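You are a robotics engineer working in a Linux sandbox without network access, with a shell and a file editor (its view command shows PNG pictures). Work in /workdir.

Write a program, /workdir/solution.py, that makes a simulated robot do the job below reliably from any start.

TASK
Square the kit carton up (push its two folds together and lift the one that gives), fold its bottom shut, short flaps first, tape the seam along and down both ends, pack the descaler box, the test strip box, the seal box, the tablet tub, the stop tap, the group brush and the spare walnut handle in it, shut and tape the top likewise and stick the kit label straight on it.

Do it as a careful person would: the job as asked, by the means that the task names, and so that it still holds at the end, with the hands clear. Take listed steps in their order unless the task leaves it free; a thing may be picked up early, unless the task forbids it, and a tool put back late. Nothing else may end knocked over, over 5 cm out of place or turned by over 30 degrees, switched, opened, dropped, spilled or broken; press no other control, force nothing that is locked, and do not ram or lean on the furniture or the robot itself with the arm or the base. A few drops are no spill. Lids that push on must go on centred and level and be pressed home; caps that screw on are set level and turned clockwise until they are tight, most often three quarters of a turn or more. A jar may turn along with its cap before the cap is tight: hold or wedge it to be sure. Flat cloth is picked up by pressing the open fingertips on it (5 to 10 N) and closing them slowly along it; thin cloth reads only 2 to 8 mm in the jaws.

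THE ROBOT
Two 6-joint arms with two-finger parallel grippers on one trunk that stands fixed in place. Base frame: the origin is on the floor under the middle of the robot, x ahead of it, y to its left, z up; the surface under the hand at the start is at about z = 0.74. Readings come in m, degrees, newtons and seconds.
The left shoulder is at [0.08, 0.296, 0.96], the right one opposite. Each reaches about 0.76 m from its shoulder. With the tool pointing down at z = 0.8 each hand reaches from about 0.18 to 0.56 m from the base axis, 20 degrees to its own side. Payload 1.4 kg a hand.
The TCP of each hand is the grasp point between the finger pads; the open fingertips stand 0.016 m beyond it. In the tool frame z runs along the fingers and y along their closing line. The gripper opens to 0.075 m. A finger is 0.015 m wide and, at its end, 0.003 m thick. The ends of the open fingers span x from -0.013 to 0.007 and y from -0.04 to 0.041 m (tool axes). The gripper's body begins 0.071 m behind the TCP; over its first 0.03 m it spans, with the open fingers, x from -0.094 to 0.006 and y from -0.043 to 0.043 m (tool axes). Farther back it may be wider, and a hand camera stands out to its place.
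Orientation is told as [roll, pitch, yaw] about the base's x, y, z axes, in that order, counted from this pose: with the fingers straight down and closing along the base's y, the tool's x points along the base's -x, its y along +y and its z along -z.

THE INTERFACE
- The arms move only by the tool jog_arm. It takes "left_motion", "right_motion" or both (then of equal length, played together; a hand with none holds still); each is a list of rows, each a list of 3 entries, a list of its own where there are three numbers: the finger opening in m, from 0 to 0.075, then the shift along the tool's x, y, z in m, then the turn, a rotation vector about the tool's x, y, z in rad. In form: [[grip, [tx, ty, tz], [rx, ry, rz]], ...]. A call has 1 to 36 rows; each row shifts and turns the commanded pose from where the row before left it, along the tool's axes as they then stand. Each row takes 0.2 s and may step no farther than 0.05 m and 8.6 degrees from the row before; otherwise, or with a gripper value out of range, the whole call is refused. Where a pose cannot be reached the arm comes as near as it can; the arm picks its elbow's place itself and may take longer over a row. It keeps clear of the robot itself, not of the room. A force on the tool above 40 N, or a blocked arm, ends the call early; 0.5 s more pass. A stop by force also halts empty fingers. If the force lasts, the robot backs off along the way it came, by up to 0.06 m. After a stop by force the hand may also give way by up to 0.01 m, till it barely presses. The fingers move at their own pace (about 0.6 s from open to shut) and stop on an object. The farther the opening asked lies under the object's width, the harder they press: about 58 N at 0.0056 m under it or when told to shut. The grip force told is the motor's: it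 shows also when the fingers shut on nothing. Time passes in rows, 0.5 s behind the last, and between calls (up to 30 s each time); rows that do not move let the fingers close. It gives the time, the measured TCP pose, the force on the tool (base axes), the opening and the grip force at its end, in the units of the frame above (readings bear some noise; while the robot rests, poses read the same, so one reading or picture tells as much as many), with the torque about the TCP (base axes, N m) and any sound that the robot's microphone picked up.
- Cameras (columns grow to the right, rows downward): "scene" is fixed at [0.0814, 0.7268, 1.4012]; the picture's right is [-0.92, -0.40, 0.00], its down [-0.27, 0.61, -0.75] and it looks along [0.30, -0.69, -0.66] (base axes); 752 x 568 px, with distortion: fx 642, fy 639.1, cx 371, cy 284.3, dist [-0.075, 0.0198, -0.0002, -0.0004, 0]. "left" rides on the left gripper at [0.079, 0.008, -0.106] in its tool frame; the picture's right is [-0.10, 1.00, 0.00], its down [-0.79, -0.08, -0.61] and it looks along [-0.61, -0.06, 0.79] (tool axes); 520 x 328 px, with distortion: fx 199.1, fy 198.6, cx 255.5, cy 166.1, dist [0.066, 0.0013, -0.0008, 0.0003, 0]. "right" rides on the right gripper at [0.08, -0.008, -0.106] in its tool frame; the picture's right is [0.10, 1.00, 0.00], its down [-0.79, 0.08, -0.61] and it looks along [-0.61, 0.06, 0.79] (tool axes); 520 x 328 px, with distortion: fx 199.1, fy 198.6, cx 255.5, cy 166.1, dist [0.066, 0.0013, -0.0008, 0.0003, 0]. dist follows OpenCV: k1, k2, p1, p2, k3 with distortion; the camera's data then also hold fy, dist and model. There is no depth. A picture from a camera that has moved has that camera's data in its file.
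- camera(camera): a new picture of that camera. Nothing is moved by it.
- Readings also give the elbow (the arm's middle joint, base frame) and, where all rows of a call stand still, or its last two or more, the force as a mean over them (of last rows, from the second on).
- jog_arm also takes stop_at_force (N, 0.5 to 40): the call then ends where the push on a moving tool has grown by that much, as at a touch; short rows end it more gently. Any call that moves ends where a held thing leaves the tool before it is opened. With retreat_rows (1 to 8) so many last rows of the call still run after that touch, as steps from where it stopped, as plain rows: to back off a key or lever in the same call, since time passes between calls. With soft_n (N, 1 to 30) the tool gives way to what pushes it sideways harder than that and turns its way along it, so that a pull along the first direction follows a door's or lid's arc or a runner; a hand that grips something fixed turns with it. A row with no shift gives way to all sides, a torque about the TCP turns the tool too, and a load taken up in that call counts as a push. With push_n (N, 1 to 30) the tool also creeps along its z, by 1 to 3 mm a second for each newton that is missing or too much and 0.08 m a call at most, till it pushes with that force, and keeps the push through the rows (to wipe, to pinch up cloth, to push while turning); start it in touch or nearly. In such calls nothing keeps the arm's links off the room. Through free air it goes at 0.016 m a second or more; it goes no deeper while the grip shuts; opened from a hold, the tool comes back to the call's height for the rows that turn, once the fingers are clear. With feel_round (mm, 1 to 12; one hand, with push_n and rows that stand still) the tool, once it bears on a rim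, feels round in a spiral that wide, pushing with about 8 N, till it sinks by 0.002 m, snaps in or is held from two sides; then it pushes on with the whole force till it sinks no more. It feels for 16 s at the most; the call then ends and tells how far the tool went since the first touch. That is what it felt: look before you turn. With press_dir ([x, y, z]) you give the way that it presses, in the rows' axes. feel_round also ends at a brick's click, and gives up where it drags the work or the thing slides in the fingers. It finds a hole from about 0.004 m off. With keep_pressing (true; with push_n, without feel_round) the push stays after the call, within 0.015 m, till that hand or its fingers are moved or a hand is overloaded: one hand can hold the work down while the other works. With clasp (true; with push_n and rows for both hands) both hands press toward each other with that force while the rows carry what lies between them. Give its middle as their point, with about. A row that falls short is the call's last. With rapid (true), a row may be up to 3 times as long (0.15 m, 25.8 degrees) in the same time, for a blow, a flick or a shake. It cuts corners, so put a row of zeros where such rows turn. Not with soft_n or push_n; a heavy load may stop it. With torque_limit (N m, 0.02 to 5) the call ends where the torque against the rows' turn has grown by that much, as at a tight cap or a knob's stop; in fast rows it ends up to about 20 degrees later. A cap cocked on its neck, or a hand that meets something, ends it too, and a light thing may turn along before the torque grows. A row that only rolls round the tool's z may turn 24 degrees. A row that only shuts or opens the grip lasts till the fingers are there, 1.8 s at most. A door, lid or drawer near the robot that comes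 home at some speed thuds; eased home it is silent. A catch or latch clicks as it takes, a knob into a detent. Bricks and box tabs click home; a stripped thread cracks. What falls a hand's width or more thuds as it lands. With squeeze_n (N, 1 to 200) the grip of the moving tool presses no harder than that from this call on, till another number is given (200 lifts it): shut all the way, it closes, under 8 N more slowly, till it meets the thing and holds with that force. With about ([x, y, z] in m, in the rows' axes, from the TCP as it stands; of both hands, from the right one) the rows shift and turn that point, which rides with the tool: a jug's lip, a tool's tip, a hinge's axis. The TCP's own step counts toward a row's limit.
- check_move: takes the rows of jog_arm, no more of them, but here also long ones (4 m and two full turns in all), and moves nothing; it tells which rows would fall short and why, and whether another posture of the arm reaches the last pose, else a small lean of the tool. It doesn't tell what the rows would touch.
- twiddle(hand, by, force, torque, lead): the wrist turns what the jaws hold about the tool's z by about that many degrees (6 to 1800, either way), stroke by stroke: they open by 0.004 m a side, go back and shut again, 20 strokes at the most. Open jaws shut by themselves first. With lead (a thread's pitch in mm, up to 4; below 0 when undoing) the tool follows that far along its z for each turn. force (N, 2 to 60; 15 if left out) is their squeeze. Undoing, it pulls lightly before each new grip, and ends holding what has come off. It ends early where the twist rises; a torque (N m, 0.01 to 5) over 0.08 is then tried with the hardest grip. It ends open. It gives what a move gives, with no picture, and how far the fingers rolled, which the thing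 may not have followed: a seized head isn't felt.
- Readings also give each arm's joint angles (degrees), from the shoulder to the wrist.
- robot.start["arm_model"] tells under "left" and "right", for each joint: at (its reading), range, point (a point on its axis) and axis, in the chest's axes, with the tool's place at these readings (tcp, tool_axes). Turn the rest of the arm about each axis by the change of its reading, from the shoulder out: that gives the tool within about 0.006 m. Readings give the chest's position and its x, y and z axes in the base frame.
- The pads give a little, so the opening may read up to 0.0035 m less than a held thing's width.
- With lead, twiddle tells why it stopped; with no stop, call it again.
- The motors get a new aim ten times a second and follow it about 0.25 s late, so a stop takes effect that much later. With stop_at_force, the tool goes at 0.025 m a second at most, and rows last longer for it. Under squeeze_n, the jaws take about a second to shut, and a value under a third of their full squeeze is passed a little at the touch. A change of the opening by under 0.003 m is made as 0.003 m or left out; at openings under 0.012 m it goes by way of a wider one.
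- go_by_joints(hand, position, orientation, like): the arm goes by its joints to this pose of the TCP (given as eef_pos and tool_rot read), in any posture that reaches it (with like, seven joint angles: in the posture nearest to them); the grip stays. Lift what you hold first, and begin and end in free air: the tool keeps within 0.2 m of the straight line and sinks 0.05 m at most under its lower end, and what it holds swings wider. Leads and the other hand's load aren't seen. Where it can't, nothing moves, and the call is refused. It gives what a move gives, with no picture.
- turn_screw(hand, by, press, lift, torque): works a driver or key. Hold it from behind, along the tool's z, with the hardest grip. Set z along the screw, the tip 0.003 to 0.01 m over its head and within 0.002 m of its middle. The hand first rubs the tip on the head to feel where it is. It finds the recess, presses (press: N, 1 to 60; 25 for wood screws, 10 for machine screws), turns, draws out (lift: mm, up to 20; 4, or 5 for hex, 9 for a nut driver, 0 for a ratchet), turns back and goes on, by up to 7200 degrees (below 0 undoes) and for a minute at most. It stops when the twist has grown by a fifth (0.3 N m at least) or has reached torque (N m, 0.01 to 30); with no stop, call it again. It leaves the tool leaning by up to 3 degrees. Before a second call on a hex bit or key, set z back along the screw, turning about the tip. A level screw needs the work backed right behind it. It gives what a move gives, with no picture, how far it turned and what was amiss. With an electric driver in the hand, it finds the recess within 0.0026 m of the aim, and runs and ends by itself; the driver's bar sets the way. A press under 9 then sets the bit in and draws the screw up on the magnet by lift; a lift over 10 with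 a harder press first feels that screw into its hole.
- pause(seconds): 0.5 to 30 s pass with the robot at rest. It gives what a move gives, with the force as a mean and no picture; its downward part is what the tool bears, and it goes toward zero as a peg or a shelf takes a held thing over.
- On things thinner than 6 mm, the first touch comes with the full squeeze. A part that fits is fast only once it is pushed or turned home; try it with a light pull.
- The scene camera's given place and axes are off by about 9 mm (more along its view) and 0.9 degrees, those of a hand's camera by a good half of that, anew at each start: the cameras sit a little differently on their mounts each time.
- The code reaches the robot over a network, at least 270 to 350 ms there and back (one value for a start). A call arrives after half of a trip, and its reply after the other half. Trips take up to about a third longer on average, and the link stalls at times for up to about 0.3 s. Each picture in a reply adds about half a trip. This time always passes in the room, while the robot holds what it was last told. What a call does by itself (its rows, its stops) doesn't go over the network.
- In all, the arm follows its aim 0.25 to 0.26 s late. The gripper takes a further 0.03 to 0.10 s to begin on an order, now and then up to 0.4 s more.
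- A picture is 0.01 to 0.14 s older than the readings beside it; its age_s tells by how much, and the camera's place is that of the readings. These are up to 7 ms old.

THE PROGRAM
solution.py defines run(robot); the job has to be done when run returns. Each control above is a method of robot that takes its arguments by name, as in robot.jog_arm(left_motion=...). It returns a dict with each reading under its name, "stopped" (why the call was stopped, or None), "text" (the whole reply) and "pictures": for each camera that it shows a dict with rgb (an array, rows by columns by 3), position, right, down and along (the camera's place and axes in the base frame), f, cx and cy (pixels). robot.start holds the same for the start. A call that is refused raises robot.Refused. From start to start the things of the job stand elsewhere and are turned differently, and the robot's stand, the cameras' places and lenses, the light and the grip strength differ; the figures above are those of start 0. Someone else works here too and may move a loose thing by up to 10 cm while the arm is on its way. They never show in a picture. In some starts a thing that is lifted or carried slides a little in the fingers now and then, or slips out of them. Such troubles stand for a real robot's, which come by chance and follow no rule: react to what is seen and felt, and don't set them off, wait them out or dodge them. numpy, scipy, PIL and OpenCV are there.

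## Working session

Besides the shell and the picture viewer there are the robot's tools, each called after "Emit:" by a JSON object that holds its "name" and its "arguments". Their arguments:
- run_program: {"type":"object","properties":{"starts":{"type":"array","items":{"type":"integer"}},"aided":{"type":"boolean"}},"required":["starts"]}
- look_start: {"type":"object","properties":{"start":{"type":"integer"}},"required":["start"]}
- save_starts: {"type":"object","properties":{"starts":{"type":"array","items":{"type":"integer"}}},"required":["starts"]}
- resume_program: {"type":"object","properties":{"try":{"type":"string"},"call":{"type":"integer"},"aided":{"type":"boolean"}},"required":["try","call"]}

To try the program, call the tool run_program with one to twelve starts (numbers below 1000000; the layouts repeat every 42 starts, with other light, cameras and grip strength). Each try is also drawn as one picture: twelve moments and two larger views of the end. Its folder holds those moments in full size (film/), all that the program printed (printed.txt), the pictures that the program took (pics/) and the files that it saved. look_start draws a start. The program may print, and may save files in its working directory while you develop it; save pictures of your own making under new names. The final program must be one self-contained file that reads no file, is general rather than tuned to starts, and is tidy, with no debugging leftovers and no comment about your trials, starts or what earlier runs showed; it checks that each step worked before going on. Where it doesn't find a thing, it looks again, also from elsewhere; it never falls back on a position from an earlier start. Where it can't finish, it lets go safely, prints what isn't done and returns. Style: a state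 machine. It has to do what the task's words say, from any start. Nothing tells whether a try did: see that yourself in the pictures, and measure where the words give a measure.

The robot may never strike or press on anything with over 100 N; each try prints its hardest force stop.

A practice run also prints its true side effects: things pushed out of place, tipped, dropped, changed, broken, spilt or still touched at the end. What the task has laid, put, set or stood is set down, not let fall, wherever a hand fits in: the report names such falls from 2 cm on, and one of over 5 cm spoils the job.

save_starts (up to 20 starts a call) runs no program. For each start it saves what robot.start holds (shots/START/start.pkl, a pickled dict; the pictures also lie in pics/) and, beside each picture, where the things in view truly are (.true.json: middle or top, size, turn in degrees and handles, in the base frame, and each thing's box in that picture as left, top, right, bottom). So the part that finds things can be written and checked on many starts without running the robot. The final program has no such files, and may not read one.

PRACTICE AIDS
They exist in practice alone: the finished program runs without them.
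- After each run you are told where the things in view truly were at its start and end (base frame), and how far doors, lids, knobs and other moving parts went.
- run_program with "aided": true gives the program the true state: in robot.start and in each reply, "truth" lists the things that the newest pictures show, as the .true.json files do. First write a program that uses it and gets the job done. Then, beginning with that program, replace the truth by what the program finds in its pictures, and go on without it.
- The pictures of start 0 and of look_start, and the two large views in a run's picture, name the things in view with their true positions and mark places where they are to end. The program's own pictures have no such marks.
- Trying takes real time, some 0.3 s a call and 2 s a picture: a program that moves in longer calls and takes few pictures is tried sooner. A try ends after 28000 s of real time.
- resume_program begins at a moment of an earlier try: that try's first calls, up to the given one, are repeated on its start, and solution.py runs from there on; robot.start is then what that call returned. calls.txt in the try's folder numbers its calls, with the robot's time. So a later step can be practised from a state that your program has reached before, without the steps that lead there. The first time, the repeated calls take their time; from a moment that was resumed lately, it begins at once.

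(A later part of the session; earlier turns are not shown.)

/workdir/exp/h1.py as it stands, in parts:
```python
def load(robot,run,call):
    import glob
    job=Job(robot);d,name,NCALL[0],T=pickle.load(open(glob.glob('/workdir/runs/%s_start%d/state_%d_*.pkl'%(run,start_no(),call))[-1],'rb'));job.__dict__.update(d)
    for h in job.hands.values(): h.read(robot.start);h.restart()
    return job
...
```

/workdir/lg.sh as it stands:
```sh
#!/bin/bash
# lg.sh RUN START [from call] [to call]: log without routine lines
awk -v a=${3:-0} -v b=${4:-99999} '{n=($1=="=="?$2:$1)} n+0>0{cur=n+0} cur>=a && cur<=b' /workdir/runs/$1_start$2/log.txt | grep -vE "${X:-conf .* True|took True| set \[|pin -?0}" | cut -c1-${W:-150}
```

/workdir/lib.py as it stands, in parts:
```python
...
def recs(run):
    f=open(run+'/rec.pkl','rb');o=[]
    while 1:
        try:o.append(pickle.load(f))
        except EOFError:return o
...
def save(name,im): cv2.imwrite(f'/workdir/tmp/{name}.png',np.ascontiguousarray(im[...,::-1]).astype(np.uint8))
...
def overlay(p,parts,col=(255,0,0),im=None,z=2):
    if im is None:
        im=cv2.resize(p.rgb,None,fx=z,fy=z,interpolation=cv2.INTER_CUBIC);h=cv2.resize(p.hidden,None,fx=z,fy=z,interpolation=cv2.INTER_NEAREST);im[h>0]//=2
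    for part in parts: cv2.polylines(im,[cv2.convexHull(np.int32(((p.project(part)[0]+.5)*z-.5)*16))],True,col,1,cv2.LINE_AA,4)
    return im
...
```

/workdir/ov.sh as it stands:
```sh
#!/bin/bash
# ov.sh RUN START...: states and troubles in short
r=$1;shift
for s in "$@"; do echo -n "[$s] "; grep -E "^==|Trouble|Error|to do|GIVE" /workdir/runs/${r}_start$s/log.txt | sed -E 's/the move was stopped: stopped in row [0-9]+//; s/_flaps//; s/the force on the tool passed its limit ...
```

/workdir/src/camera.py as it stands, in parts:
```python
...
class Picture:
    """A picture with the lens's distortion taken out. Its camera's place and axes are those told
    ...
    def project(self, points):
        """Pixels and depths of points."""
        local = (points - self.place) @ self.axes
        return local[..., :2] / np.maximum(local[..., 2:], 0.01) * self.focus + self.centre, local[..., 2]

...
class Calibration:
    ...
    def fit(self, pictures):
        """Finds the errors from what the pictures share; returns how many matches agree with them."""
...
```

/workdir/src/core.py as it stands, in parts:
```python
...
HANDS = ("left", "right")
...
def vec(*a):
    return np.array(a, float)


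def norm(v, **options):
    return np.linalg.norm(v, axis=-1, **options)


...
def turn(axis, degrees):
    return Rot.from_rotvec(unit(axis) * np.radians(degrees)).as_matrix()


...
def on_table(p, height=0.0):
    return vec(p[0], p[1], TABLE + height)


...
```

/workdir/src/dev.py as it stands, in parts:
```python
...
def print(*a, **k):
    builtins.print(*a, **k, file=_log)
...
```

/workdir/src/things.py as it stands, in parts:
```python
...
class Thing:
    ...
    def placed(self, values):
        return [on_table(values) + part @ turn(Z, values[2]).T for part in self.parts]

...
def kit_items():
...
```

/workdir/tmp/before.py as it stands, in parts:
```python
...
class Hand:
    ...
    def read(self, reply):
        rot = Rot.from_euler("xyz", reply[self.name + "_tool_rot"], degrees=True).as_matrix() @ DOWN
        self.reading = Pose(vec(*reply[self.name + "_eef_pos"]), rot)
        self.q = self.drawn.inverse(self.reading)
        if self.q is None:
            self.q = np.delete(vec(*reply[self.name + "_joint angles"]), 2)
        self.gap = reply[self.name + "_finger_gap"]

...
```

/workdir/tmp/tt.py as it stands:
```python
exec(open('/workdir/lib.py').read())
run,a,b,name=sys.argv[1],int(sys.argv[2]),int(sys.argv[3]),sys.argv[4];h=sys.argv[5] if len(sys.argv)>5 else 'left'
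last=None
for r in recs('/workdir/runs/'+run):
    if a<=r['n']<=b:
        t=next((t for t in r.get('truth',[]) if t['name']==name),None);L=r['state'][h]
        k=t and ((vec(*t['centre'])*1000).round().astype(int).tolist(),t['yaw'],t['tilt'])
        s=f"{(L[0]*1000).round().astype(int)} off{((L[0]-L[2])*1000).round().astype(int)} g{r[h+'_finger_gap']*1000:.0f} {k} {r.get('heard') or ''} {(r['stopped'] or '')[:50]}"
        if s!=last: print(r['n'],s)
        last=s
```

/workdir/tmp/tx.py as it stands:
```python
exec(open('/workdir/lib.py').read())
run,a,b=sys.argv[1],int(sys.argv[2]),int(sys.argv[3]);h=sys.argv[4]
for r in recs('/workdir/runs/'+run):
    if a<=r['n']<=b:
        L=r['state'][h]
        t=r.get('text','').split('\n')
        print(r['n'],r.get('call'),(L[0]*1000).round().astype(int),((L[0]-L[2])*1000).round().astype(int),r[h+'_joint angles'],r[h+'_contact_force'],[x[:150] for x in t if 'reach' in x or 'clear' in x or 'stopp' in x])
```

```bash
cd /workdir && cat > tmp/flip.py <<'E'
exec(open('/workdir/lib.py').read())
D=pickle.load(open('/workdir/tmp/flip.pkl','rb'))
K={t.name:t for t in kit_items()}
rows=[];ims=[]
for d in D:
    if 'False' in d['line'] or 'handle' not in d['name']: continue
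    p=Picture.__new__(Picture);p.__dict__.update(d['pic']);t=K[d['name']];T=d['T']
    c=vec(*T['centre']);o=[]
    for fl in (0,180):
        f=t.fit([p],vec(*c[:2],T['yaw']+fl));e=turn(Z,T['yaw']).T@(on_table(f.values)-c)*1000
        o.append((f.support,f.agreement,e[0],e[1],f))
    e=[float(x) for x in d['line'].split()[-1].split(',')];e=turn(Z,T['yaw']).T@vec(e[0],e[1],0)
    print(d['run'][:3]+d['run'][9:],d['n'],'got%.0f'%e[0],' | '.join('%.0f %.2f %.0f %.0f'%x[:4] for x in o),'ratio %.2f'%(o[0][0]/o[1][0]))
    im=overlay(p,t.placed(o[0][4].values),z=3);im=overlay(p,t.placed(o[1][4].values),(0,0,255),im,z=3);q=(p.project(c)[0]*3).astype(int)
    ims.append(cv2.getRectSubPix(im,(400,300),tuple(map(float,q))))
save('e',np.vstack([np.hstack(ims[k:k+4]) for k in range(0,len(ims)-4,max(4,len(ims)//3))][:3]))
E
python3 tmp/flip.py | awk '{printf "%s;  ", $0; if (NR%2==0) print ""}'
```

```text
08712 218 got3 1692 0.63 2 -2 | 1531 0.60 -14 -2 ratio 1.11;  08712 232 got-1 2047 0.69 -1 0 | 1674 0.64 -16 1 ratio 1.22;  
08712 259 got0 2197 0.72 1 0 | 1814 0.67 -15 1 ratio 1.21;  08712 284 got1 2410 0.74 0 -0 | 1937 0.64 -16 1 ratio 1.24;  
08712 684 got-4 2085 0.73 -3 -0 | 2109 0.64 -22 -1 ratio 0.99;  08713 645 got2 1192 0.64 -2 -1 | 1158 0.67 -19 -0 ratio 1.03;  
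08713 661 got3 2493 0.89 4 -1 | 1974 0.72 -13 -1 ratio 1.26;  08716 244 got0 1755 0.53 -1 -3 | 1840 0.41 -26 -3 ratio 0.95;  
08716 957 got-9 1292 0.52 -7 -3 | 1206 0.41 -26 -3 ratio 1.07;  08716 977 got-0 2057 0.78 -1 -2 | 2070 0.68 -19 -2 ratio 0.99;  
08719 200 got-6 2535 0.61 -6 -5 | 2200 0.43 -22 -4 ratio 1.15;  08719 594 got2 2837 0.88 1 3 | 2242 0.70 -15 4 ratio 1.27;  
08748 189 got-19 1829 0.64 -1 1 | 1966 0.76 -19 0 ratio 0.93;  08748 207 got-4 2032 0.70 -4 -2 | 2060 0.80 -17 -3 ratio 0.99;  
08748 225 got-3 2056 0.70 -2 -3 | 2119 0.81 -18 -4 ratio 0.97;  08748 239 got2 1644 0.62 3 1 | 1785 0.75 -18 1 ratio 0.92;  
08748 255 got-3 2135 0.69 -4 -4 | 2161 0.81 -17 -4 ratio 0.99;  08748 282 got-3 2057 0.68 -3 -4 | 2123 0.80 -17 -4 ratio 0.97;  
08748 296 got-1 1692 0.65 1 0 | 1819 0.77 -18 -0 ratio 0.93;  08748 313 got-5 2113 0.71 -4 -4 | 2146 0.81 -21 -5 ratio 0.98;  
08748 333 got-1 1646 0.64 1 2 | 1792 0.77 -19 1 ratio 0.92;  08748 351 got-2 2082 0.71 -2 -3 | 2125 0.81 -17 -3 ratio 0.98;  
08748 376 got-2 1751 0.64 -0 2 | 1910 0.76 -20 1 ratio 0.92;  08748 396 got-4 2151 0.70 -5 -4 | 2195 0.81 -19 -5 ratio 0.98;  
08748 413 got-5 2149 0.71 -5 -5 | 2180 0.81 -20 -7 ratio 0.99;  08748 427 got-4 2153 0.71 -4 -4 | 2189 0.81 -17 -5 ratio 0.98;  
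08748 443 got-5 2175 0.71 -4 -4 | 2213 0.81 -18 -5 ratio 0.98;  08748 466 got-4 2201 0.71 -3 -4 | 2214 0.81 -16 -4 ratio 0.99;  
08748 484 got-6 2079 0.71 -4 -2 | 2133 0.81 -20 -3 ratio 0.97;  08748 504 got-3 2106 0.72 -3 -3 | 2143 0.81 -18 -5 ratio 0.98;  
08748 518 got-6 2075 0.70 -5 -3 | 2107 0.80 -20 -3 ratio 0.98;  08748 536 got-3 2062 0.72 -2 -3 | 2109 0.80 -17 -4 ratio 0.98;  
08748 559 got-4 2151 0.72 -3 -3 | 2197 0.80 -19 -5 ratio 0.98;  08748 577 got-3 2193 0.71 -4 -5 | 2219 0.81 -18 -6 ratio 0.99;  
08748 591 got-5 2142 0.71 -6 -2 | 2190 0.81 -20 -3 ratio 0.98;  08748 606 got-3 2144 0.71 -4 -4 | 2178 0.81 -18 -5 ratio 0.98;  
08748 620 got-4 2103 0.72 -5 -2 | 2135 0.81 -20 -3 ratio 0.98;  08748 646 got-3 2224 0.72 -3 -3 | 2248 0.81 -18 -4 ratio 0.99;  
08748 664 got-4 2069 0.70 -5 -2 | 2119 0.80 -20 -3 ratio 0.98;  08748 681 got-3 2114 0.71 -3 -4 | 2155 0.80 -18 -5 ratio 0.98;  
08748 695 got-3 2038 0.69 -5 -4 | 2102 0.81 -20 -3 ratio 0.97;  08748 709 got-5 2060 0.70 -6 -2 | 2115 0.81 -21 -4 ratio 0.97;  
0881 202 got6 2256 0.63 6 1 | 2122 0.47 -14 1 ratio 1.06;  0881 224 got2 2262 0.80 3 1 | 2296 0.73 -17 1 ratio 0.99;  
0881 640 got1 2733 0.94 1 0 | 2199 0.76 -15 1 ratio 1.24;  08810 190 got0 2523 0.83 -0 1 | 1906 0.64 -17 1 ratio 1.32;  
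08810 204 got-0 2646 0.71 1 -1 | 2047 0.55 -16 -0 ratio 1.29;  08810 217 got0 2680 0.84 1 1 | 2007 0.64 -17 2 ratio 1.34;  
08810 234 got-1 2766 0.90 -2 -1 | 2207 0.72 -17 1 ratio 1.25;  08810 632 got2 2655 0.85 2 -1 | 2129 0.69 -14 -1 ratio 1.25;  
08811 611 got1 1904 0.74 1 -1 | 1933 0.65 -19 -0 ratio 0.99;  08814 196 got-2 1877 0.67 -1 1 | 1780 0.44 -23 1 ratio 1.05;  
08814 226 got-9 1125 0.65 -8 5 | 1293 0.59 -33 16 ratio 0.87;  08815 231 got-17 2113 0.77 1 2 | 2147 0.70 -17 2 ratio 0.98;  
08815 612 got-22 2097 0.80 -4 2 | 2105 0.71 -22 3 ratio 1.00;  08817 221 got3 2702 0.71 4 0 | 2641 0.60 -17 1 ratio 1.02;  
08817 656 got1 2706 0.61 -0 6 | 1809 0.34 -5 8 ratio 1.50;  08817 673 got0 2439 0.81 0 1 | 2479 0.70 -19 1 ratio 0.98;  
0882 197 got-1 1469 0.51 -2 7 | 1468 0.56 -18 6 ratio 1.00;  0882 226 got-1 2777 0.91 -1 1 | 2185 0.70 -17 -1 ratio 1.27;  
0882 630 got3 2793 0.92 3 -3 | 2272 0.75 -13 -5 ratio 1.23;  0883 230 got2 1565 0.68 1 -4 | 1310 0.64 -15 -3 ratio 1.20;  
0883 746 got-0 2687 0.60 -0 4 | 2341 0.55 -14 3 ratio 1.15;  0883 764 got1 2799 0.89 1 1 | 2171 0.69 -15 1 ratio 1.29;  
08846 615 got1 2204 0.60 1 -3 | 1953 0.42 -21 -3 ratio 1.13;  08846 634 got-1 2320 0.75 -1 2 | 2359 0.65 -20 1 ratio 0.98;  
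08848 180 got-0 1412 0.59 -0 1 | 1562 0.68 -23 0 ratio 0.90;  08848 207 got-1 2544 0.85 -0 1 | 2018 0.68 -16 2 ratio 1.26;  
08848 710 got-1 2597 0.82 -1 -4 | 2122 0.63 -24 -3 ratio 1.22;  0885 208 got1 2391 0.61 1 -1 | 2336 0.67 -12 -1 ratio 1.02;  
0885 224 got-1 2931 0.93 -1 -1 | 2292 0.72 -18 -2 ratio 1.28;  0885 619 got1 2861 0.88 2 -2 | 2192 0.67 -14 -3 ratio 1.31;  
0888 217 got-0 2199 0.59 0 3 | 2037 0.62 -9 3 ratio 1.08;  0888 623 got-2 2203 0.71 -2 5 | 1629 0.53 -19 4 ratio 1.35;  
0888 643 got0 2348 0.91 0 1 | 1871 0.73 -16 2 ratio 1.25;  08914 188 got-3 1849 0.67 1 1 | 1758 0.45 -26 3 ratio 1.05;  
08914 218 got1 2356 0.78 1 0 | 2361 0.69 -16 0 ratio 1.00;  08914 677 got2 2407 0.84 2 -1 | 1892 0.67 -14 -0 ratio 1.27;  
08942 208 got-4 1856 0.54 3 2 | 1993 0.46 -25 2 ratio 0.93;  08942 629 got3 2172 0.80 3 -2 | 1720 0.64 -14 -1 ratio 1.26;  
08949 210 got4 2528 0.76 4 -0 | 2249 0.54 -13 1 ratio 1.12;  08949 602 got4 2162 0.79 3 -2 | 2207 0.72 -16 -2 ratio 0.98;  
08951 207 got-1 2842 0.80 -1 0 | 2167 0.61 -20 1 ratio 1.31;  08951 606 got-5 2355 0.78 -3 -2 | 2262 0.68 -21 -2 ratio 1.04;  
08951 620 got2 2710 0.82 2 -2 | 2712 0.72 -17 -2 ratio 1.00;  08954 230 got2 2460 0.62 2 -3 | 2177 0.63 -10 -2 ratio 1.13;  
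08954 622 got0 2142 0.81 0 -1 | 2037 0.71 -18 -2 ratio 1.05;  08954 641 got-1 2256 0.77 -1 1 | 2280 0.67 -21 1 ratio 0.99;  
08955 201 got0 1241 0.67 -2 -1 | 1202 0.69 -18 -1 ratio 1.03;  08956 190 got4 2396 0.67 4 1 | 2115 0.44 -16 2 ratio 1.13;  
08956 243 got-20 2685 0.75 1 5 | 2633 0.64 -20 8 ratio 1.02;  08956 684 got-19 2411 0.66 3 0 | 2386 0.54 -20 0 ratio 1.01;  
08956 703 got-19 2424 0.79 -0 -1 | 2408 0.69 -19 -1 ratio 1.01;  08958 219 got-2 1437 0.50 -0 -3 | 1444 0.38 -21 -2 ratio 1.00;  
08958 239 got-2 1408 0.47 -1 -0 | 1450 0.32 -22 -0 ratio 0.97;  08958 701 got-23 1270 0.46 3 -1 | 1258 0.31 -20 -1 ratio 1.01;  
08958 721 got-18 2596 0.81 1 1 | 2587 0.71 -17 1 ratio 1.00;  08960 182 got-4 1730 0.58 -0 -0 | 1703 0.40 -20 1 ratio 1.02;  
08960 567 got3 2450 0.89 3 -2 | 1995 0.73 -13 -4 ratio 1.23;  08961 220 got-6 2462 0.63 -5 -5 | 2100 0.45 -24 -5 ratio 1.17;  
08961 623 got3 2714 0.90 3 4 | 2159 0.73 -13 4 ratio 1.26;  08988 574 got-3 1525 0.62 -3 -3 | 1456 0.40 -25 -3 ratio 1.05;  
08988 588 got2 2200 0.82 2 2 | 2210 0.72 -17 2 ratio 1.00;  08990 183 got-2 1670 0.68 -1 -0 | 1811 0.76 -22 -1 ratio 0.92;  
08990 205 got-2 2799 0.90 -2 -1 | 2171 0.70 -18 -1 ratio 1.29;  08990 602 got1 2834 0.89 0 -4 | 2563 0.70 -40 -3 ratio 1.11;  
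09320 650 got2 2651 0.81 2 0 | 1997 0.64 -15 -1 ratio 1.33;  09320 669 got1 2518 0.92 1 1 | 2017 0.73 -14 -1 ratio 1.25;  
09321 205 got1 2673 0.61 0 -1 | 2461 0.68 -11 1 ratio 1.09;  09321 227 got3 2166 0.74 3 -0 | 1868 0.72 -13 -1 ratio 1.16;  
09321 246 got1 2250 0.76 1 1 | 1904 0.70 -16 2 ratio 1.18;  09322 226 got5 1635 0.47 6 -3 | 1420 0.32 -9 -3 ratio 1.15;  
09323 570 got4 1623 0.62 -0 -2 | 1714 0.56 -20 -2 ratio 0.95;  09324 272 got-1 2907 0.71 -2 3 | 2648 0.77 -16 1 ratio 1.10;  
09324 294 got1 2260 0.75 1 -1 | 1741 0.61 -16 -1 ratio 1.30;  09324 747 got-3 2295 0.69 -3 4 | 1767 0.54 -19 4 ratio 1.30;  
09324 767 got-1 2334 0.90 -1 0 | 1848 0.70 -18 0 ratio 1.26;  09325 201 got-2 1409 0.60 -3 5 | 1436 0.42 -27 7 ratio 0.98;  
09325 685 got-0 2622 0.88 0 3 | 2012 0.67 -16 4 ratio 1.30;  09326 249 got-4 2550 0.58 -4 -5 | 2234 0.40 -22 -7 ratio 1.14;  
09326 708 got2 2831 0.86 2 -3 | 2232 0.69 -14 -1 ratio 1.27;  09327 205 got-6 2047 0.53 -5 -6 | 1806 0.36 -26 -6 ratio 1.13;  
09327 227 got1 2753 0.75 0 1 | 2818 0.61 -22 1 ratio 0.98;  09327 612 got1 2607 0.74 1 0 | 2700 0.64 -20 -0 ratio 0.97;  
09328 213 got-2 1881 0.77 -4 1 | 1699 0.77 -16 1 ratio 1.11;  09328 624 got4 2340 0.88 4 4 | 1874 0.72 -12 5 ratio 1.25;  
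09329 178 got-0 2593 0.84 -1 1 | 2006 0.66 -17 0 ratio 1.29;  09329 600 got2 2490 0.92 2 3 | 1993 0.73 -15 3 ratio 1.25;  
09330 233 got-6 2479 0.52 -5 3 | 2169 0.36 -28 3 ratio 1.14;  09330 671 got3 2552 0.63 3 -3 | 2461 0.50 -17 -3 ratio 1.04;  
09330 689 got1 2680 0.81 1 -2 | 2682 0.70 -17 -1 ratio 1.00;  09331 218 got-30 1072 0.45 -7 0 | 1022 0.30 -31 -4 ratio 1.05;  
09331 238 got-15 2604 0.84 1 2 | 2588 0.73 -16 2 ratio 1.01;  09331 642 got-19 2526 0.86 -1 2 | 2468 0.74 -19 2 ratio 1.02;  
```

View /workdir/tmp/e.png

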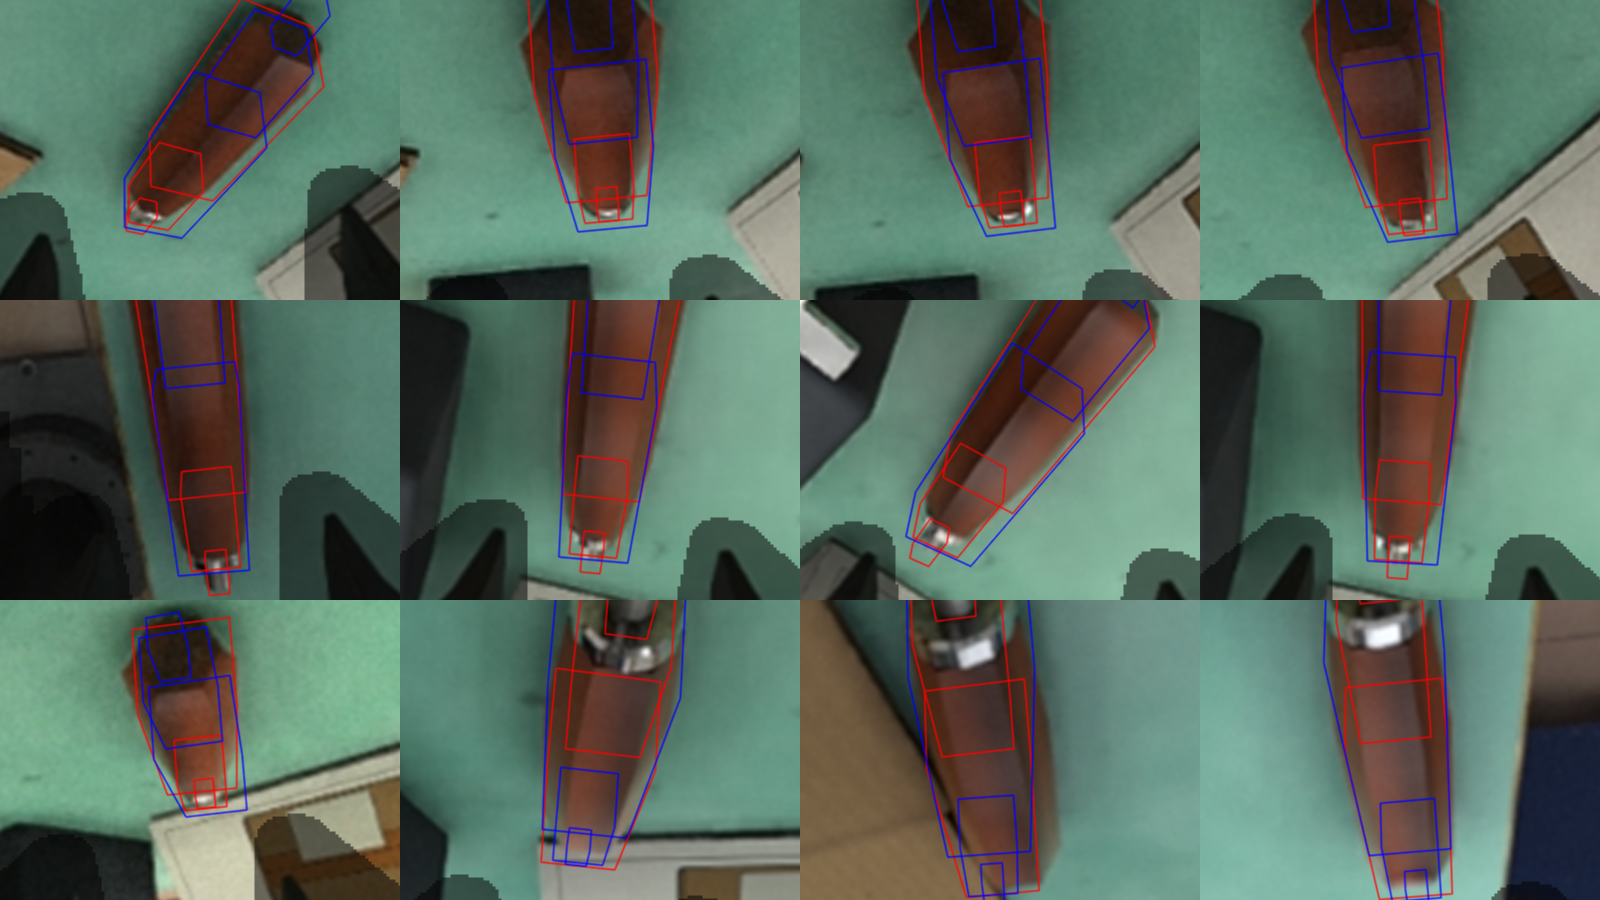

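```bash
cd /workdir && W=1800 ./ov.sh 093 24; W=150 ./lg.sh 093 24 1000 1120 | head -50
```

```text
[24]  101:clearx2 <(left hand): the held thing left the tool> 126:recover 140:clear <(left hand): the held thing left the tool> 152:recover 166:clear 349:place_flatx2 373:loosen 400:square 414:place_flat 420:stand_up 430:place_flat 436:fold_short 460:crease_short 481:bend_long 518:press_long 539:check 545:take_gun 561:tape_seam 625:lay_gun 634:check 640:face_cartonx2 654:check_tape 661:turn_overx3 687:packx12 922:fold_short 948:crease_short 968:bend_long 998:crease_short 1019:bend_long 1060:press_long 1081:check 1087:take_gunx12 <GIVE UP> 1316:give_up 1319:return_gunx2 1343:withdraw <to do ['fold and tape the top', 'stick the label>
1004 SEE q0.94 n3 366 -47 y-54 s90 f-4/4 err [-2  5  1] max 7 y-53 t90 th=92 bb=90 lt=61 rt=89 
1019 1769s crease_short  y-53 t90 th=92 bb=90 lt=86 rt=90 
== 1019 1769s bend_long_flaps
1025 SEE q0.95 n3 362 -42 y-54 s90 f-4/4 err [-3  5  1] max 7 y-53 t90 th=92 lt=86 rb=90 rt=90 
1031 1787s shut | l [0.424 0.013 0.916] off[-1  1  2] 1d g3  y-53 t90 th=92 ft=4 lt=86 rb=90 rt=90 
1038 1798s bend_long  y-59 t90 th=92 ft=24 lt=86 rb=90 rt=90 
1044 SEE q0.94 n3 388 -44 y-58 s90 f-4/26 err [-3  3  1] max 8 y-59 t90 th=92 bb=90 ft=24 lt=86 rb=90 rt=90 
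1051 1819s shut | l [ 0.308 -0.084  0.915] off[2 2 1] 0d g3  y-59 t90 th=92 bb=90 bt=-4 ft=24 lt=86 rb=90 rt=90 
1060 1832s bend_long  y-33 t90 th=91 bb=90 bt=20 ft=24 lt=86 rb=90 rt=90 
== 1060 1832s press_long_flaps
1066 SEE q0.93 n3 460 -20 y-34 s90 f29/26 err [-2  4  1] max 7 y-33 t90 th=91 bt=20 ft=24 lt=86 rb=90 rt=90 
1081 1863s press_long  y-32 t90 th=91 bt=45 ft=48 lt=88 rb=90 rt=90 
== 1081 1863s check_flaps
1087 SEE q0.91 n3 462 -18 y-32 s90 f56/50 err [-3  4  1] max 6 y-32 t90 th=91 bb=90 bt=45 ft=48 lt=88 rb=90 rt=90 
== 1087 1870s take_gun
1087 take tape gun r at[ 0.4  -0.66] el58 w22 lean6 tilt0
1092 conf tape gun False q0.52 v0.2 -21,-4,0
1096 spot tape gun True q0.80 v1.6 2,2,2
1096 took False r z[ 0.1  0.  -1. ] tw0 gap75
== 1096 1890s take_gun
1096 take tape gun r at[ 0.42 -0.65] el50 w22 lean6 tilt0
1116 spot tape gun True q0.79 v1.6 2,2,1
1116 took False r z[ 0.1  0.  -1. ] tw0 gap75
== 1116 1917s take_gun
1116 take tape gun r at[ 0.42 -0.65] el51 w22 lean6 tilt0
```

```bash
cd /workdir && sed -i "s/r.get('call'),//; s/,\[x\[:150\].*\])$/)/" tmp/tx.py && python3 tmp/tx.py 093_start24 1096 1116 right;  python3 tmp/tx.py 093_start24 545 562 right; W=150 ./lg.sh 093 24 545 640 | head; sed -n 130,252p src/core.py; sed -n '1097,1113p' runs/093_start24/calls.txt | tr '\n' ';'
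```

```text
1096 [ 348 -556  969] [-4  1 -9] [-42.0, 21.9, 0.0, 80.0, 65.6, 81.7, -26.2] [0.5, -1.6, 0.3]
1097 [ 442 -623  828] [ -8   7 -11] [-47.3, 61.7, 0.0, 46.5, 73.8, 83.0, 90.6] [0.7, 0.3, -0.7]
1098 [ 442 -623  828] [ -8   7 -11] [-47.3, 61.7, 0.0, 46.5, 73.8, 83.0, 90.6] [-0.7, 0.1, 0.3]
1099 [ 442 -623  828] [ -8   7 -11] [-47.3, 61.7, 0.0, 46.5, 73.8, 83.0, 90.6] [-0.7, 0.1, 0.3]
1100 [ 442 -623  828] [ -8   7 -11] [-47.3, 61.7, 0.0, 46.5, 73.8, 83.0, 90.6] [-0.7, 0.1, 0.3]
1101 [ 438 -629  797] [ -9   7 -12] [-48.1, 63.4, 0.0, 50.3, 68.2, 83.0, 90.8] [0.2, -0.9, 0.5]
1102 [ 438 -631  797] [ -8   6 -12] [-48.2, 63.9, 0.0, 49.4, 68.5, 83.0, 90.9] [-2.2, 3.3, -0.3]
1103 [ 439 -631  797] [ -8   6 -12] [-48.2, 63.9, 0.0, 49.4, 68.4, 83.0, 90.9] [-1.5, 0.1, -0.8]
1104 [ 440 -632  799] [ -7   4 -10] [-48.2, 64.0, 0.0, 48.9, 68.7, 83.0, 90.9] [-1.4, 1.2, 0.1]
1105 [ 440 -631  778] [-8  4 -8] [-48.1, 65.4, 0.0, 50.8, 65.3, 83.0, 90.9] [0.6, -0.6, 0.2]
1106 [ 440 -630  777] [ -8   5 -10] [-48.1, 65.6, 0.0, 50.7, 65.4, 83.0, 90.9] [-2.8, 1.8, 0.5]
1107 [ 440 -631  777] [-7  4 -9] [-48.1, 65.7, 0.0, 50.5, 65.4, 83.0, 90.9] [-1.6, 2.4, 0.0]
1108 [ 441 -631  776] [ -7   5 -10] [-48.0, 65.7, 0.0, 50.5, 65.3, 83.0, 90.9] [-1.7, 2.5, -0.4]
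1109 [ 442 -631  757] [-7  3 -7] [-48.0, 67.5, 0.0, 51.7, 62.1, 83.0, 90.9] [-0.3, 0.1, 0.8]
1110 [ 442 -631  757] [-7  4 -7] [-48.0, 67.5, 0.0, 51.7, 62.1, 83.0, 90.9] [-1.1, 0.1, 0.8]
1111 [ 442 -631  757] [-7  4 -7] [-48.0, 67.5, 0.0, 51.7, 62.1, 83.0, 90.9] [-0.1, -0.9, 0.4]
1112 [ 439 -632  831] [-6  5 -8] [-48.3, 62.1, 0.0, 45.1, 74.2, 83.1, 90.8] [-4.4, 7.8, -0.6]
1113 [ 364 -554  969] [ -4   2 -10] [-40.3, 24.8, 0.0, 76.0, 66.7, 82.1, -24.5] [0.0, -0.8, -0.8]
1114 [ 364 -554  968] [ -4   2 -10] [-40.3, 24.8, 0.0, 76.0, 66.7, 82.1, -24.5] [1.0, -0.3, 0.3]
1115 [ 364 -554  968] [ -4   2 -10] [-40.3, 24.8, 0.0, 76.0, 66.7, 82.1, -24.5] [1.0, -0.3, 0.3]
1116 [ 364 -554  968] [ -4   2 -10] [-40.3, 24.8, 0.0, 76.0, 66.7, 82.1, -24.5] [1.0, -0.3, 0.3]
545 [ 345 -185 1054] [ 0 -1  0] [16.3, -2.0, 0.0, 90.7, 71.1, 70.2, -40.8] [1.2, -0.2, 1.0]
546 [ 345 -185 1054] [ 0 -1  0] [16.3, -2.0, 0.0, 90.8, 71.1, 70.2, -40.8] [0.7, 0.0, 0.2]
547 [ 428 -638  839] [ 0 -1  0] [-49.6, 58.6, 0.0, 49.9, 71.9, 83.2, 90.0] [-1.1, 1.0, -0.8]
548 [ 428 -638  839] [ 1 -1  0] [-49.6, 58.6, 0.0, 49.9, 71.9, 83.2, 90.0] [-1.8, 1.5, -0.2]
549 [ 428 -638  839] [ 1 -1  0] [-49.6, 58.6, 0.0, 49.9, 71.9, 83.2, 90.0] [-1.8, 1.5, -0.2]
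550 [ 428 -638  839] [ 1 -1  0] [-49.6, 58.6, 0.0, 49.9, 71.9, 83.2, 90.0] [-1.8, 1.5, -0.2]
551 [ 423 -641  805] [-1  2 -4] [-50.2, 60.5, 0.0, 54.1, 66.1, 83.2, 90.0] [-3.9, 5.5, -0.2]
552 [ 423 -643  806] [-1 -1 -3] [-50.4, 60.4, 0.0, 54.1, 65.8, 83.2, 90.2] [4.5, -4.7, -0.1]
553 [ 424 -643  807] [ 0 -1 -1] [-50.3, 60.5, 0.0, 53.7, 66.2, 83.2, 90.3] [2.9, -3.2, -0.6]
554 [ 425 -644  810] [ 1 -1  1] [-50.4, 60.6, 0.0, 52.9, 66.8, 82.8, 90.1] [-0.6, 1.7, -0.4]
555 [ 426 -644  793] [ 1 -2  7] [-50.3, 61.6, 0.0, 54.8, 63.5, 82.9, 90.1] [0.4, 0.1, 1.0]
556 [ 425 -642  788] [0 0 2] [-50.3, 61.6, 0.0, 55.9, 62.6, 82.9, 90.1] [-0.3, 0.6, 0.8]
557 [ 425 -642  787] [0 0 0] [-50.2, 61.8, 0.0, 56.0, 62.4, 82.9, 90.1] [-0.5, 0.4, -0.2]
558 [ 426 -642  764] [0 0 0] [-50.2, 63.8, 0.0, 57.3, 59.0, 82.9, 90.1] [0.5, -0.3, 0.9]
559 [ 426 -640  763] [ 0  1 -1] [-49.9, 64.0, 0.0, 57.1, 59.3, 83.1, 90.2] [-1.3, 0.3, 0.3]
560 [ 425 -639  772] [-1  2 -4] [-49.8, 63.1, 0.0, 56.5, 61.0, 82.9, 90.3] [-3.4, 3.7, -5.1]
561 [ 424 -642  805] [ 0  1 -4] [-50.1, 60.6, 0.0, 53.5, 66.4, 82.9, 90.2] [-2.9, 2.5, -5.2]
562 [ 662 -153 1062] [ 1  3 -6] [-0.2, 45.2, 0.0, 60.0, -4.0, 30.5, 5.6] [-5.2, -0.7, -4.9]
545 SEE q0.95 n3 444 -15 y-33 s90 f47/43 err [-2  5  1] max 7 y-32 t90 th=89 bb=48 fb=47 lb=88 rb=89 
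== 545 954s take_gun
545 take tape gun r at[ 0.4  -0.66] el58 w22 lean6 tilt0
559 979s shut | r [ 0.426 -0.64   0.763] off[ 0  1 -1] 0d g22  y-32 t90 th=89 bb=48 lb=88 
== 561 982s tape_seam
== 625 1072s lay_gun
632 1091s let go | r [ 0.437 -0.637  0.77 ] off[ 7 -3  6] 2d g22 rip  snap y-32 t90 th=89 lb=90 
== 634 1094s check_flaps
640 SEE q0.94 n3 445 -15 y-33 s90 f90/90 err [-1  5  1] max 6 y-32 t90 th=89 bb=90 fb=90 lb=90 rb=90 
== 640 1105s face_carton

def line(a, b, step=0.03, turn_step=7.0, count=None):
    """Poses from a (left out) to b on a straight line."""
    rv = rotvec(a.R.T @ b.R)
    n = count or int(np.ceil(max(norm(b.p - a.p) / step, np.degrees(norm(rv)) / turn_step, 1)))
    return [Pose(a.p + k * (b.p - a.p), a.R @ Rot.from_rotvec(k * rv).as_matrix(), b.grip,
                 a.wrench + k * (b.wrench - a.wrench)) for k in np.arange(1, n + 1) / n]


# ---------------------------------------------------------------- arm kinematics

UPPER, FORE, FORE_BEND, LINK = 0.264, np.hypot(0.245, 0.06), np.arctan2(0.06, 0.245), 0.0743
WRIST_TO_TCP = vec(0.044, 0, 0.166)
LOW, HIGH = vec(-148, -88, 24, -88, 2, -118), vec(173, 118, 175, 88, 178, 118)
STIFFNESS = np.radians(vec(80, 80, 80, 10, 10, 10))     # of the motors, N m per degree
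GIVE = vec(0, 0.055, 0.02, 0.35, 1.05, 0.8)             # behind the motors, degrees per N m
FRICTION = vec(0.11, 0.31, 0.25, 0.35, 0.25, 0.2)       # degrees that a joint stays behind


class Arm:
    """Kinematics of an arm as drawn. Joint angles are in degrees, one set or rows of them."""

    def __init__(self, hand):
        self.side = SIDE[hand]
        self.base = vec(0.06, 0.3 * self.side, 0.96)

    def chain(self, q):
        """The TCP's place and axes, and a point on each joint's axis with that axis."""
        s = self.side
        a = np.radians(q).T[..., None]
        out = np.cos(a[0]) * X - s * np.sin(a[0]) * Y
        normal = s * np.sin(a[0]) * X + np.cos(a[0]) * Y
        way = lambda t: np.sin(t) * out + np.cos(t) * Z
        shoulder = self.base + 0.02 * out
        elbow = shoulder + UPPER * way(a[1])
        knuckle = elbow + FORE * way(a[1] + a[2] - FORE_BEND)
        pitch = a[1] + a[2] + a[3]
        link, x0 = way(pitch), way(pitch + np.pi / 2)
        wrist = knuckle + LINK * link
        swing = s * (a[4] - np.pi / 2)
        z = np.cos(swing) * link + np.sin(swing) * normal
        y0 = np.cos(swing) * normal - np.sin(swing) * link
        x = np.cos(a[5]) * x0 - s * np.sin(a[5]) * y0
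        y = np.cos(a[5]) * y0 + s * np.sin(a[5]) * x0
        R = np.stack([x, y, z], -1)
        points = np.stack([self.base + 0 * out, shoulder, elbow, knuckle, wrist, wrist], -2)
        axes = np.stack([0 * out - s * Z, normal, normal, normal, -s * x0, -s * z], -2)
        return wrist + R @ WRIST_TO_TCP, R, points, axes

    def forward(self, q):
        return Pose(*self.chain(q)[:2])

    def inverse(self, pose):
        """Joint angles for a pose, limits not heeded; None beyond the arm's length."""
        s, R = self.side, pose.R
        w = pose.p - R @ WRIST_TO_TCP - self.base
        out = heading(bearing(w))
        z = R[:, 2]
        swing = np.arcsin(np.clip(z[1] * out[0] - z[0] * out[1], -1, 1))
        pitch = np.arctan2(z @ out, z[2]) % (2 * np.pi)
        r = w @ out - 0.02 - LINK * np.sin(pitch)
        h = w[2] - LINK * np.cos(pitch)
        c = (r * r + h * h - UPPER ** 2 - FORE ** 2) / (2 * UPPER * FORE)
        if abs(c) > 1:
            return None
        bend = np.arccos(c)
        lift = np.arctan2(r, h) - np.arctan2(FORE * np.sin(bend), UPPER + FORE * np.cos(bend))
        elbow = bend + FORE_BEND
        x0 = np.cos(pitch) * out - np.sin(pitch) * Z
        roll = np.arctan2(s * (R[:, 1] @ x0), R[:, 0] @ x0)
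        return vec(-s * bearing(w), np.degrees(lift), np.degrees(elbow), wrap(np.degrees(pitch - lift - elbow)),
                   90 + s * np.degrees(swing), np.degrees(roll))

    def jacobian(self, q):
        """Shift of the TCP and turn of the tool per radian, a row for each joint."""
        p, _, points, axes = self.chain(q)
        return np.hstack([np.cross(axes, p - points), axes])

    def weight(self, q):
        """The torque of the arm's own weight on each joint."""
        p, R, points, axes = Arm.chain(self, q)
        middles = np.stack([points[..., 1:3, :].mean(-2), points[..., 2:4, :].mean(-2), points[..., 3, :],
                            points[..., 4, :], p + R @ vec(-0.035, 0, -0.11)], -2)
        borne = np.triu(np.ones((6, 6)))[:, 1:] * vec(11.8, 8.3, 4.4, 3.4, 8.8)
        levers = borne @ middles - borne.sum(1)[:, None] * points
        return axes[..., 1] * levers[..., 0] - axes[..., 0] * levers[..., 1]


class TrueArm(Arm):
    """The arm as it really moves for given motor angles: its joints are offset and sag, its foot is shifted."""

    def __init__(self, hand, offset=0.0, shift=0.0):
        super().__init__(hand)
        self.base = self.base + shift
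        self.offset = offset

    def chain(self, q):
        return super().chain(q + self.offset + GIVE * self.weight(q))

    def inverse(self, pose):
        q = super().inverse(pose)
        return None if q is None else q - self.offset - GIVE * self.weight(q - self.offset)

    def reach(self, pose):
        """Degrees left to the nearest joint limit or to the stretched arm; below 0 when out of reach."""
        q = self.inverse(pose)
        return -50.0 if q is None else min((q - LOW).min(), (HIGH - q).min())

    def solve(self, pose):
        """Motor angles for the pose or for the nearest one allowed; the place counts more than the turn."""
        q, inward = self.inverse(pose), pose
        if q is not None and (q > LOW + 1).all() and (q < HIGH - 1).all():
            return q
        while q is None:
            inward = inward + 0.02 * unit(self.base - inward.p + pose.R @ WRIST_TO_TCP)
            q = self.inverse(inward)

        def miss(q):
            got = self.forward(q)
            return np.r_[(got.p - pose.p) * 10, rotvec(got.R @ pose.R.T)]
        return least_squares(miss, np.clip(q, LOW + 1.01, HIGH - 1.01), bounds=(LOW + 1, HIGH - 1), xtol=1e-5).x


1097 1896.1 s jog_arm;1098 1897.4 s pause;1099 1897.7 s camera;1100 1898.1 s camera;1101 1899.6 s jog_arm;1102 1900.6 s jog_arm;1103 1901.6 s jog_arm;1104 1902.6 s jog_arm;1105 1903.7 s jog_arm;1106 1904.7 s jog_arm;1107 1905.7 s jog_arm;1108 1906.7 s jog_arm;1109 1907.9 s jog_arm;1110 1908.9 s jog_arm;1111 1910.1 s jog_arm;1112 1911.5 s jog_arm;1113 1915.6 s jog_arm;
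```

```bash
cd /workdir && python3 - <<'E'
exec(open('/workdir/lib.py').read())
R=recs('/workdir/runs/093_start24')
C={int(l.split()[0]):l.split()[-1] for l in open('/workdir/runs/093_start24/calls.txt')}
for r in R:
    if 900<r['n']<1100 and (C[r['n']]=='pause' or r['stopped']):
        print(r['n'],[((r['state'][h][0]-r['state'][h][2])*1000).round().astype(int).tolist() for h in HANDS],(r['stopped'] or '')[:70])
# over all runs: distribution of free-air offsets at pauses
import collections
for run in sorted(glob.glob('/workdir/runs/093_start*')):
    R=recs(run);C={int(l.split()[0]):l.split()[-1] for l in open(run+'/calls.txt')}
    o=np.array([[norm(r['state'][h][0]-r['state'][h][2])*1000 for h in HANDS] for r in R if r['n']>110 and C.get(r['n'])=='pause'])
    print(run[-2:],'med',np.median(o,0).round(1),'n>6',(o>6).sum(0),'n>9',(o>9).sum(0),len(o),'left-tool stops',sum('left the tool' in (r['stopped'] or '') for r in R))
E
```

```text
919 [[1, 5, 2], [1, 2, 1]] 
937 [[1, 3, 2], [0, 0, -1]] 
951 [[1, 3, 0], [-1, 3, 1]] 
961 [[2, -11, 25], [2, -7, -7]] stopped in row 2 (right hand): the held thing left the tool; the comma
967 [[5, -19, 33], [7, -12, -7]] stopped in row 2 (right hand): the held thing left the tool; the comma
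971 [[0, -2, -7], [-3, 2, 2]] 
995 [[-1, -1, -7], [-3, 1, 5]] 
1001 [[0, -2, -6], [-2, 1, 0]] 
1022 [[1, -2, -7], [-1, 2, 1]] 
1041 [[-1, -2, -8], [-2, 2, 1]] 
1063 [[-1, -2, -9], [-2, 0, -1]] 
1084 [[0, -2, -6], [-3, 1, -1]] 
1090 [[-3, -2, 0], [-9, 5, -10]] 
1094 [[-3, -2, 0], [-4, 1, -9]] 
1098 [[-3, -1, 0], [-8, 7, -11]] 
20 med [2.3 2.4] n>6 [0 0] n>9 [0 0] 55 left-tool stops 3
21 med [2.1 2. ] n>6 [1 0] n>9 [0 0] 79 left-tool stops 5
22 med [2.8 2.4] n>6 [0 0] n>9 [0 0] 27 left-tool stops 0
23 med [2.6 1.5] n>6 [1 0] n>9 [0 0] 53 left-tool stops 4
24 med [3.2 6.4] n>6 [ 9 46] n>9 [ 1 30] 90 left-tool stops 5
25 med [3.3 2.7] n>6 [9 1] n>9 [1 1] 57 left-tool stops 3
26 med [2.9 3.1] n>6 [0 3] n>9 [0 0] 59 left-tool stops 3
27 med [2.2 2.2] n>6 [1 0] n>9 [0 0] 53 left-tool stops 2
28 med [2.4 2.4] n>6 [0 0] n>9 [0 0] 56 left-tool stops 3
29 med [2.8 2.4] n>6 [1 0] n>9 [0 0] 57 left-tool stops 3
30 med [3.2 1.7] n>6 [19  0] n>9 [7 0] 66 left-tool stops 4
31 med [2.1 2.9] n>6 [0 1] n>9 [0 0] 59 left-tool stops 5
```

```bash
cd /workdir && W=150 ./lg.sh 093 24 860 1004 | grep -v '^!!' | grep -vE "shut|take"; grep -h "inside" runs/093_start24/log.txt; python3 tmp/tx.py 093_start24 938 968 left; python3 tmp/tt.py 093_start24 938 968 'kit carton left top flap' | head -3; grep -c . runs/093_start24/log.txt; grep -h "fold_short  " runs/09*/log.txt runs/08[6-9]*/log.txt | grep -oE "lt=[0-9]+ (rb=90 )?rt=[0-9]+" | sed 's/rb=90 //' | tr '\n' ' '
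```

```text
865 1520s let go | l [0.437 0.005 0.81 ] off[2 0 6] 0d g49  y-90 t90 th=89 bb=90 fb=90 lb=90 rb=90 
868 inside seal box ('1 56 44', 1, 9) 
== 868 1524s pack
892 inside tablet tub ('-9 -44 61', 16, 0) 
== 892 1567s pack
916 inside stop tap ('3 51 76', -1, 10) 
== 916 1604s pack
922 SEE q0.92 n3 396 2 y-90 s90 f0/0 err [0 3 1] max 5 y-90 t90 th=89 lb=90 rb=90 
== 922 1612s fold_short_flaps
934 1635s steer  y-51 t90 th=89 lb=90 rb=90 
940 SEE q0.94 n3 387 -37 y-50 s90 f0/0 err [-5  3  1] max 6 y-51 t90 th=89 bb=90 rb=90 
948 1666s fold_short  y-52 t90 th=89 bb=90 lt=57 rb=90 rt=74 
== 948 1666s crease_short_flaps
954 SEE q0.95 n3 375 -44 y-51 s90 f0/0 err [-3  3  1] max 5 y-52 t90 th=89 bb=90 lt=57 rb=90 rt=74 
968 1698s crease_short  y-50 t90 th=89 bb=90 lt=66 rb=90 rt=89 
== 968 1698s bend_long_flaps
974 SEE q0.94 n3 373 -40 y-49 s90 f4/1 err [-4  2  1] max 5 y-50 t90 th=89 bb=90 lt=66 rb=90 rt=89 
992 1732s bend_long  y-53 t90 th=92 bb=90 lt=61 rb=90 rt=89 
998 SEE q0.95 n3 364 -47 y-54 s90 f-1/2 err [-4  5  1] max 8 y-53 t90 th=92 bb=90 lt=61 rt=89 
== 998 1738s crease_short_flaps
1004 SEE q0.94 n3 366 -47 y-54 s90 f-4/4 err [-2  5  1] max 7 y-53 t90 th=92 bb=90 lt=61 rt=89 
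725 inside scaler box ('3 -47 24', -1, 0) 
744 inside  strip box ('-1 59 17', 0, 3) 
783 inside nut handle ('1 22 20', -1, 2) 
826 inside roup brush ('-13 -6 22', -1, 0) 
868 inside seal box ('1 56 44', 1, 9) 
892 inside tablet tub ('-9 -44 61', 16, 0) 
916 inside stop tap ('3 51 76', -1, 10) 
938 [ 338  176 1045] [1 3 2] [19.2, -3.8, 0.0, 94.2, 68.3, 71.3, -39.4] [0.8, -0.4, 0.6]
939 [ 338  176 1045] [1 3 2] [19.2, -3.8, 0.0, 94.2, 68.3, 71.3, -39.4] [0.8, -0.4, 0.6]
940 [ 338  176 1045] [1 3 2] [19.2, -3.8, 0.0, 94.2, 68.3, 71.3, -39.4] [0.8, -0.4, 0.6]
941 [295  37 964] [ 1  4 -1] [50.1, 17.3, 0.0, 87.0, 75.8, 107.9, 89.2] [-2.1, 4.7, -2.7]
942 [296  37 964] [ 2  4 -1] [50.1, 17.3, 0.0, 87.0, 75.8, 107.9, 89.2] [-0.7, 0.9, 0.0]
943 [295  34 965] [1 1 0] [50.5, 17.4, 0.0, 86.7, 75.8, 107.9, 89.6] [-1.9, 4.1, -1.7]
944 [295  34 965] [1 1 0] [50.4, 17.3, 0.0, 86.8, 75.8, 107.9, 89.6] [-0.6, 0.7, -0.8]
945 [297  34 916] [1 0 1] [46.2, 18.3, 0.0, 96.4, 63.7, 99.6, 84.9] [-3.1, 3.8, -0.3]
946 [318 -18 843] [13 -5 27] [43.8, 23.4, 0.0, 110.9, 29.9, 86.9, 83.1] [2.5, 0.9, 20.4]
947 [315 -28 895] [1 1 1] [50.5, 14.1, 0.0, 111.3, 31.9, 100.0, 89.3] [-0.2, 0.2, -0.9]
948 [282   9 912] [0 1 2] [52.2, 21.0, 0.0, 93.7, 65.3, 102.8, 91.4] [-2.7, 4.5, -2.0]
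949 [ 285  146 1024] [1 3 0] [33.6, -5.0, 0.0, 98.9, 69.5, 88.9, 1.9] [0.0, -1.5, 0.7]
950 [ 285  146 1024] [1 3 0] [33.6, -5.0, 0.0, 98.9, 69.5, 88.9, 1.9] [0.3, -0.5, 0.5]
951 [ 285  146 1024] [1 3 0] [33.6, -5.0, 0.0, 98.9, 69.5, 88.9, 1.9] [0.6, -0.3, 0.3]
952 [ 285  146 1024] [1 3 0] [33.6, -5.0, 0.0, 98.9, 69.5, 88.9, 1.9] [0.6, -0.3, 0.3]
953 [ 285  146 1024] [1 3 0] [33.6, -5.0, 0.0, 98.9, 69.5, 88.9, 1.9] [0.6, -0.3, 0.3]
954 [ 285  146 1024] [1 3 0] [33.6, -5.0, 0.0, 98.9, 69.5, 88.9, 1.9] [0.6, -0.3, 0.3]
955 [273   7 945] [2 4 0] [53.5, 19.2, 0.0, 88.5, 72.4, 102.6, 91.5] [-0.8, 1.1, 0.4]
956 [273   7 946] [2 4 0] [53.5, 19.2, 0.0, 88.5, 72.5, 102.6, 91.5] [-1.0, 1.9, -1.0]
957 [274   5 894] [ 2  2 -1] [52.2, 21.4, 0.0, 97.3, 61.0, 99.9, 90.1] [2.2, -2.9, 1.0]
958 [273   5 894] [ 2  2 -1] [52.1, 21.4, 0.0, 97.3, 61.1, 99.7, 90.1] [-0.2, 0.2, -0.2]
959 [271   4 894] [ 0  1 -1] [52.5, 21.4, 0.0, 97.3, 61.2, 99.7, 90.4] [-0.5, 0.7, -0.3]
960 [276  -1 844] [ 2 -6 20] [46.5, 25.9, 0.0, 104.8, 47.1, 87.0, 84.1] [-0.4, 2.9, 16.4]
961 [276  -5 849] [  2 -11  25] [46.4, 24.7, 0.0, 105.6, 45.7, 85.7, 83.5] [-0.3, 0.9, 0.8]
962 [274  -2 846] [  3 -11  22] [46.5, 24.8, 0.0, 106.0, 45.7, 86.2, 83.6] [-0.9, 2.8, 22.7]
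963 [275  -2 846] [  4 -11  22] [46.3, 24.8, 0.0, 106.1, 45.7, 86.2, 83.6] [-1.4, 2.0, 22.0]
964 [275  -1 846] [  4 -10  22] [46.3, 24.6, 0.0, 106.4, 45.5, 86.2, 83.6] [-2.7, 3.5, 21.9]
965 [274  -1 846] [  4 -10  22] [46.3, 24.6, 0.0, 106.4, 45.4, 86.1, 83.6] [-1.6, 3.4, 22.1]
966 [275  -1 846] [  4 -10  22] [46.3, 24.6, 0.0, 106.4, 45.4, 86.1, 83.6] [-2.1, 3.6, 22.8]
967 [268   0 857] [  5 -19  33] [46.2, 20.9, 0.0, 109.4, 43.8, 84.3, 83.1] [-1.7, 2.0, 7.2]
968 [275   6 921] [  4   4 -24] [54.3, 22.3, 0.0, 89.9, 70.4, 105.0, 93.1] [-1.0, 0.2, -1.8]
319
lt=77 rt=76 lt=76 rt=75 lt=57 rt=74 lt=57 rt=75 lt=60 rt=79 lt=61 rt=88 lt=61 rt=88 lt=61 rt=88 lt=76 rt=76 lt=75 rt=76 lt=75 rt=75 lt=77 rt=77 lt=77 rt=75 lt=78 rt=74 lt=75 rt=76 lt=76 rt=81 lt=75 rt=75 lt=76 rt=76 lt=78 rt=75 lt=77 rt=73 lt=78 rt=77 lt=72 rt=75 lt=76 rt=76 lt=76 rt=76 lt=75 rt=76 lt=78 rt=74 lt=78 rt=75 lt=75 rt=75 lt=76 rt=76 lt=78 rt=78 lt=76 rt=74 lt=76 rt=72 lt=79 rt=76 lt=75 rt=75 lt=76 rt=75 lt=76 rt=76 lt=77 rt=74 lt=78 rt=76 lt=75 rt=76 Traceback (most recent call last):
  File "/workdir/tmp/tt.py", line 7, in <module>
    k=t and ((vec(*t['centre'])*1000).round().astype(int).tolist(),t['yaw'],t['tilt'])
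                                                                   ~^^^^^^^
KeyError: 'yaw'
```

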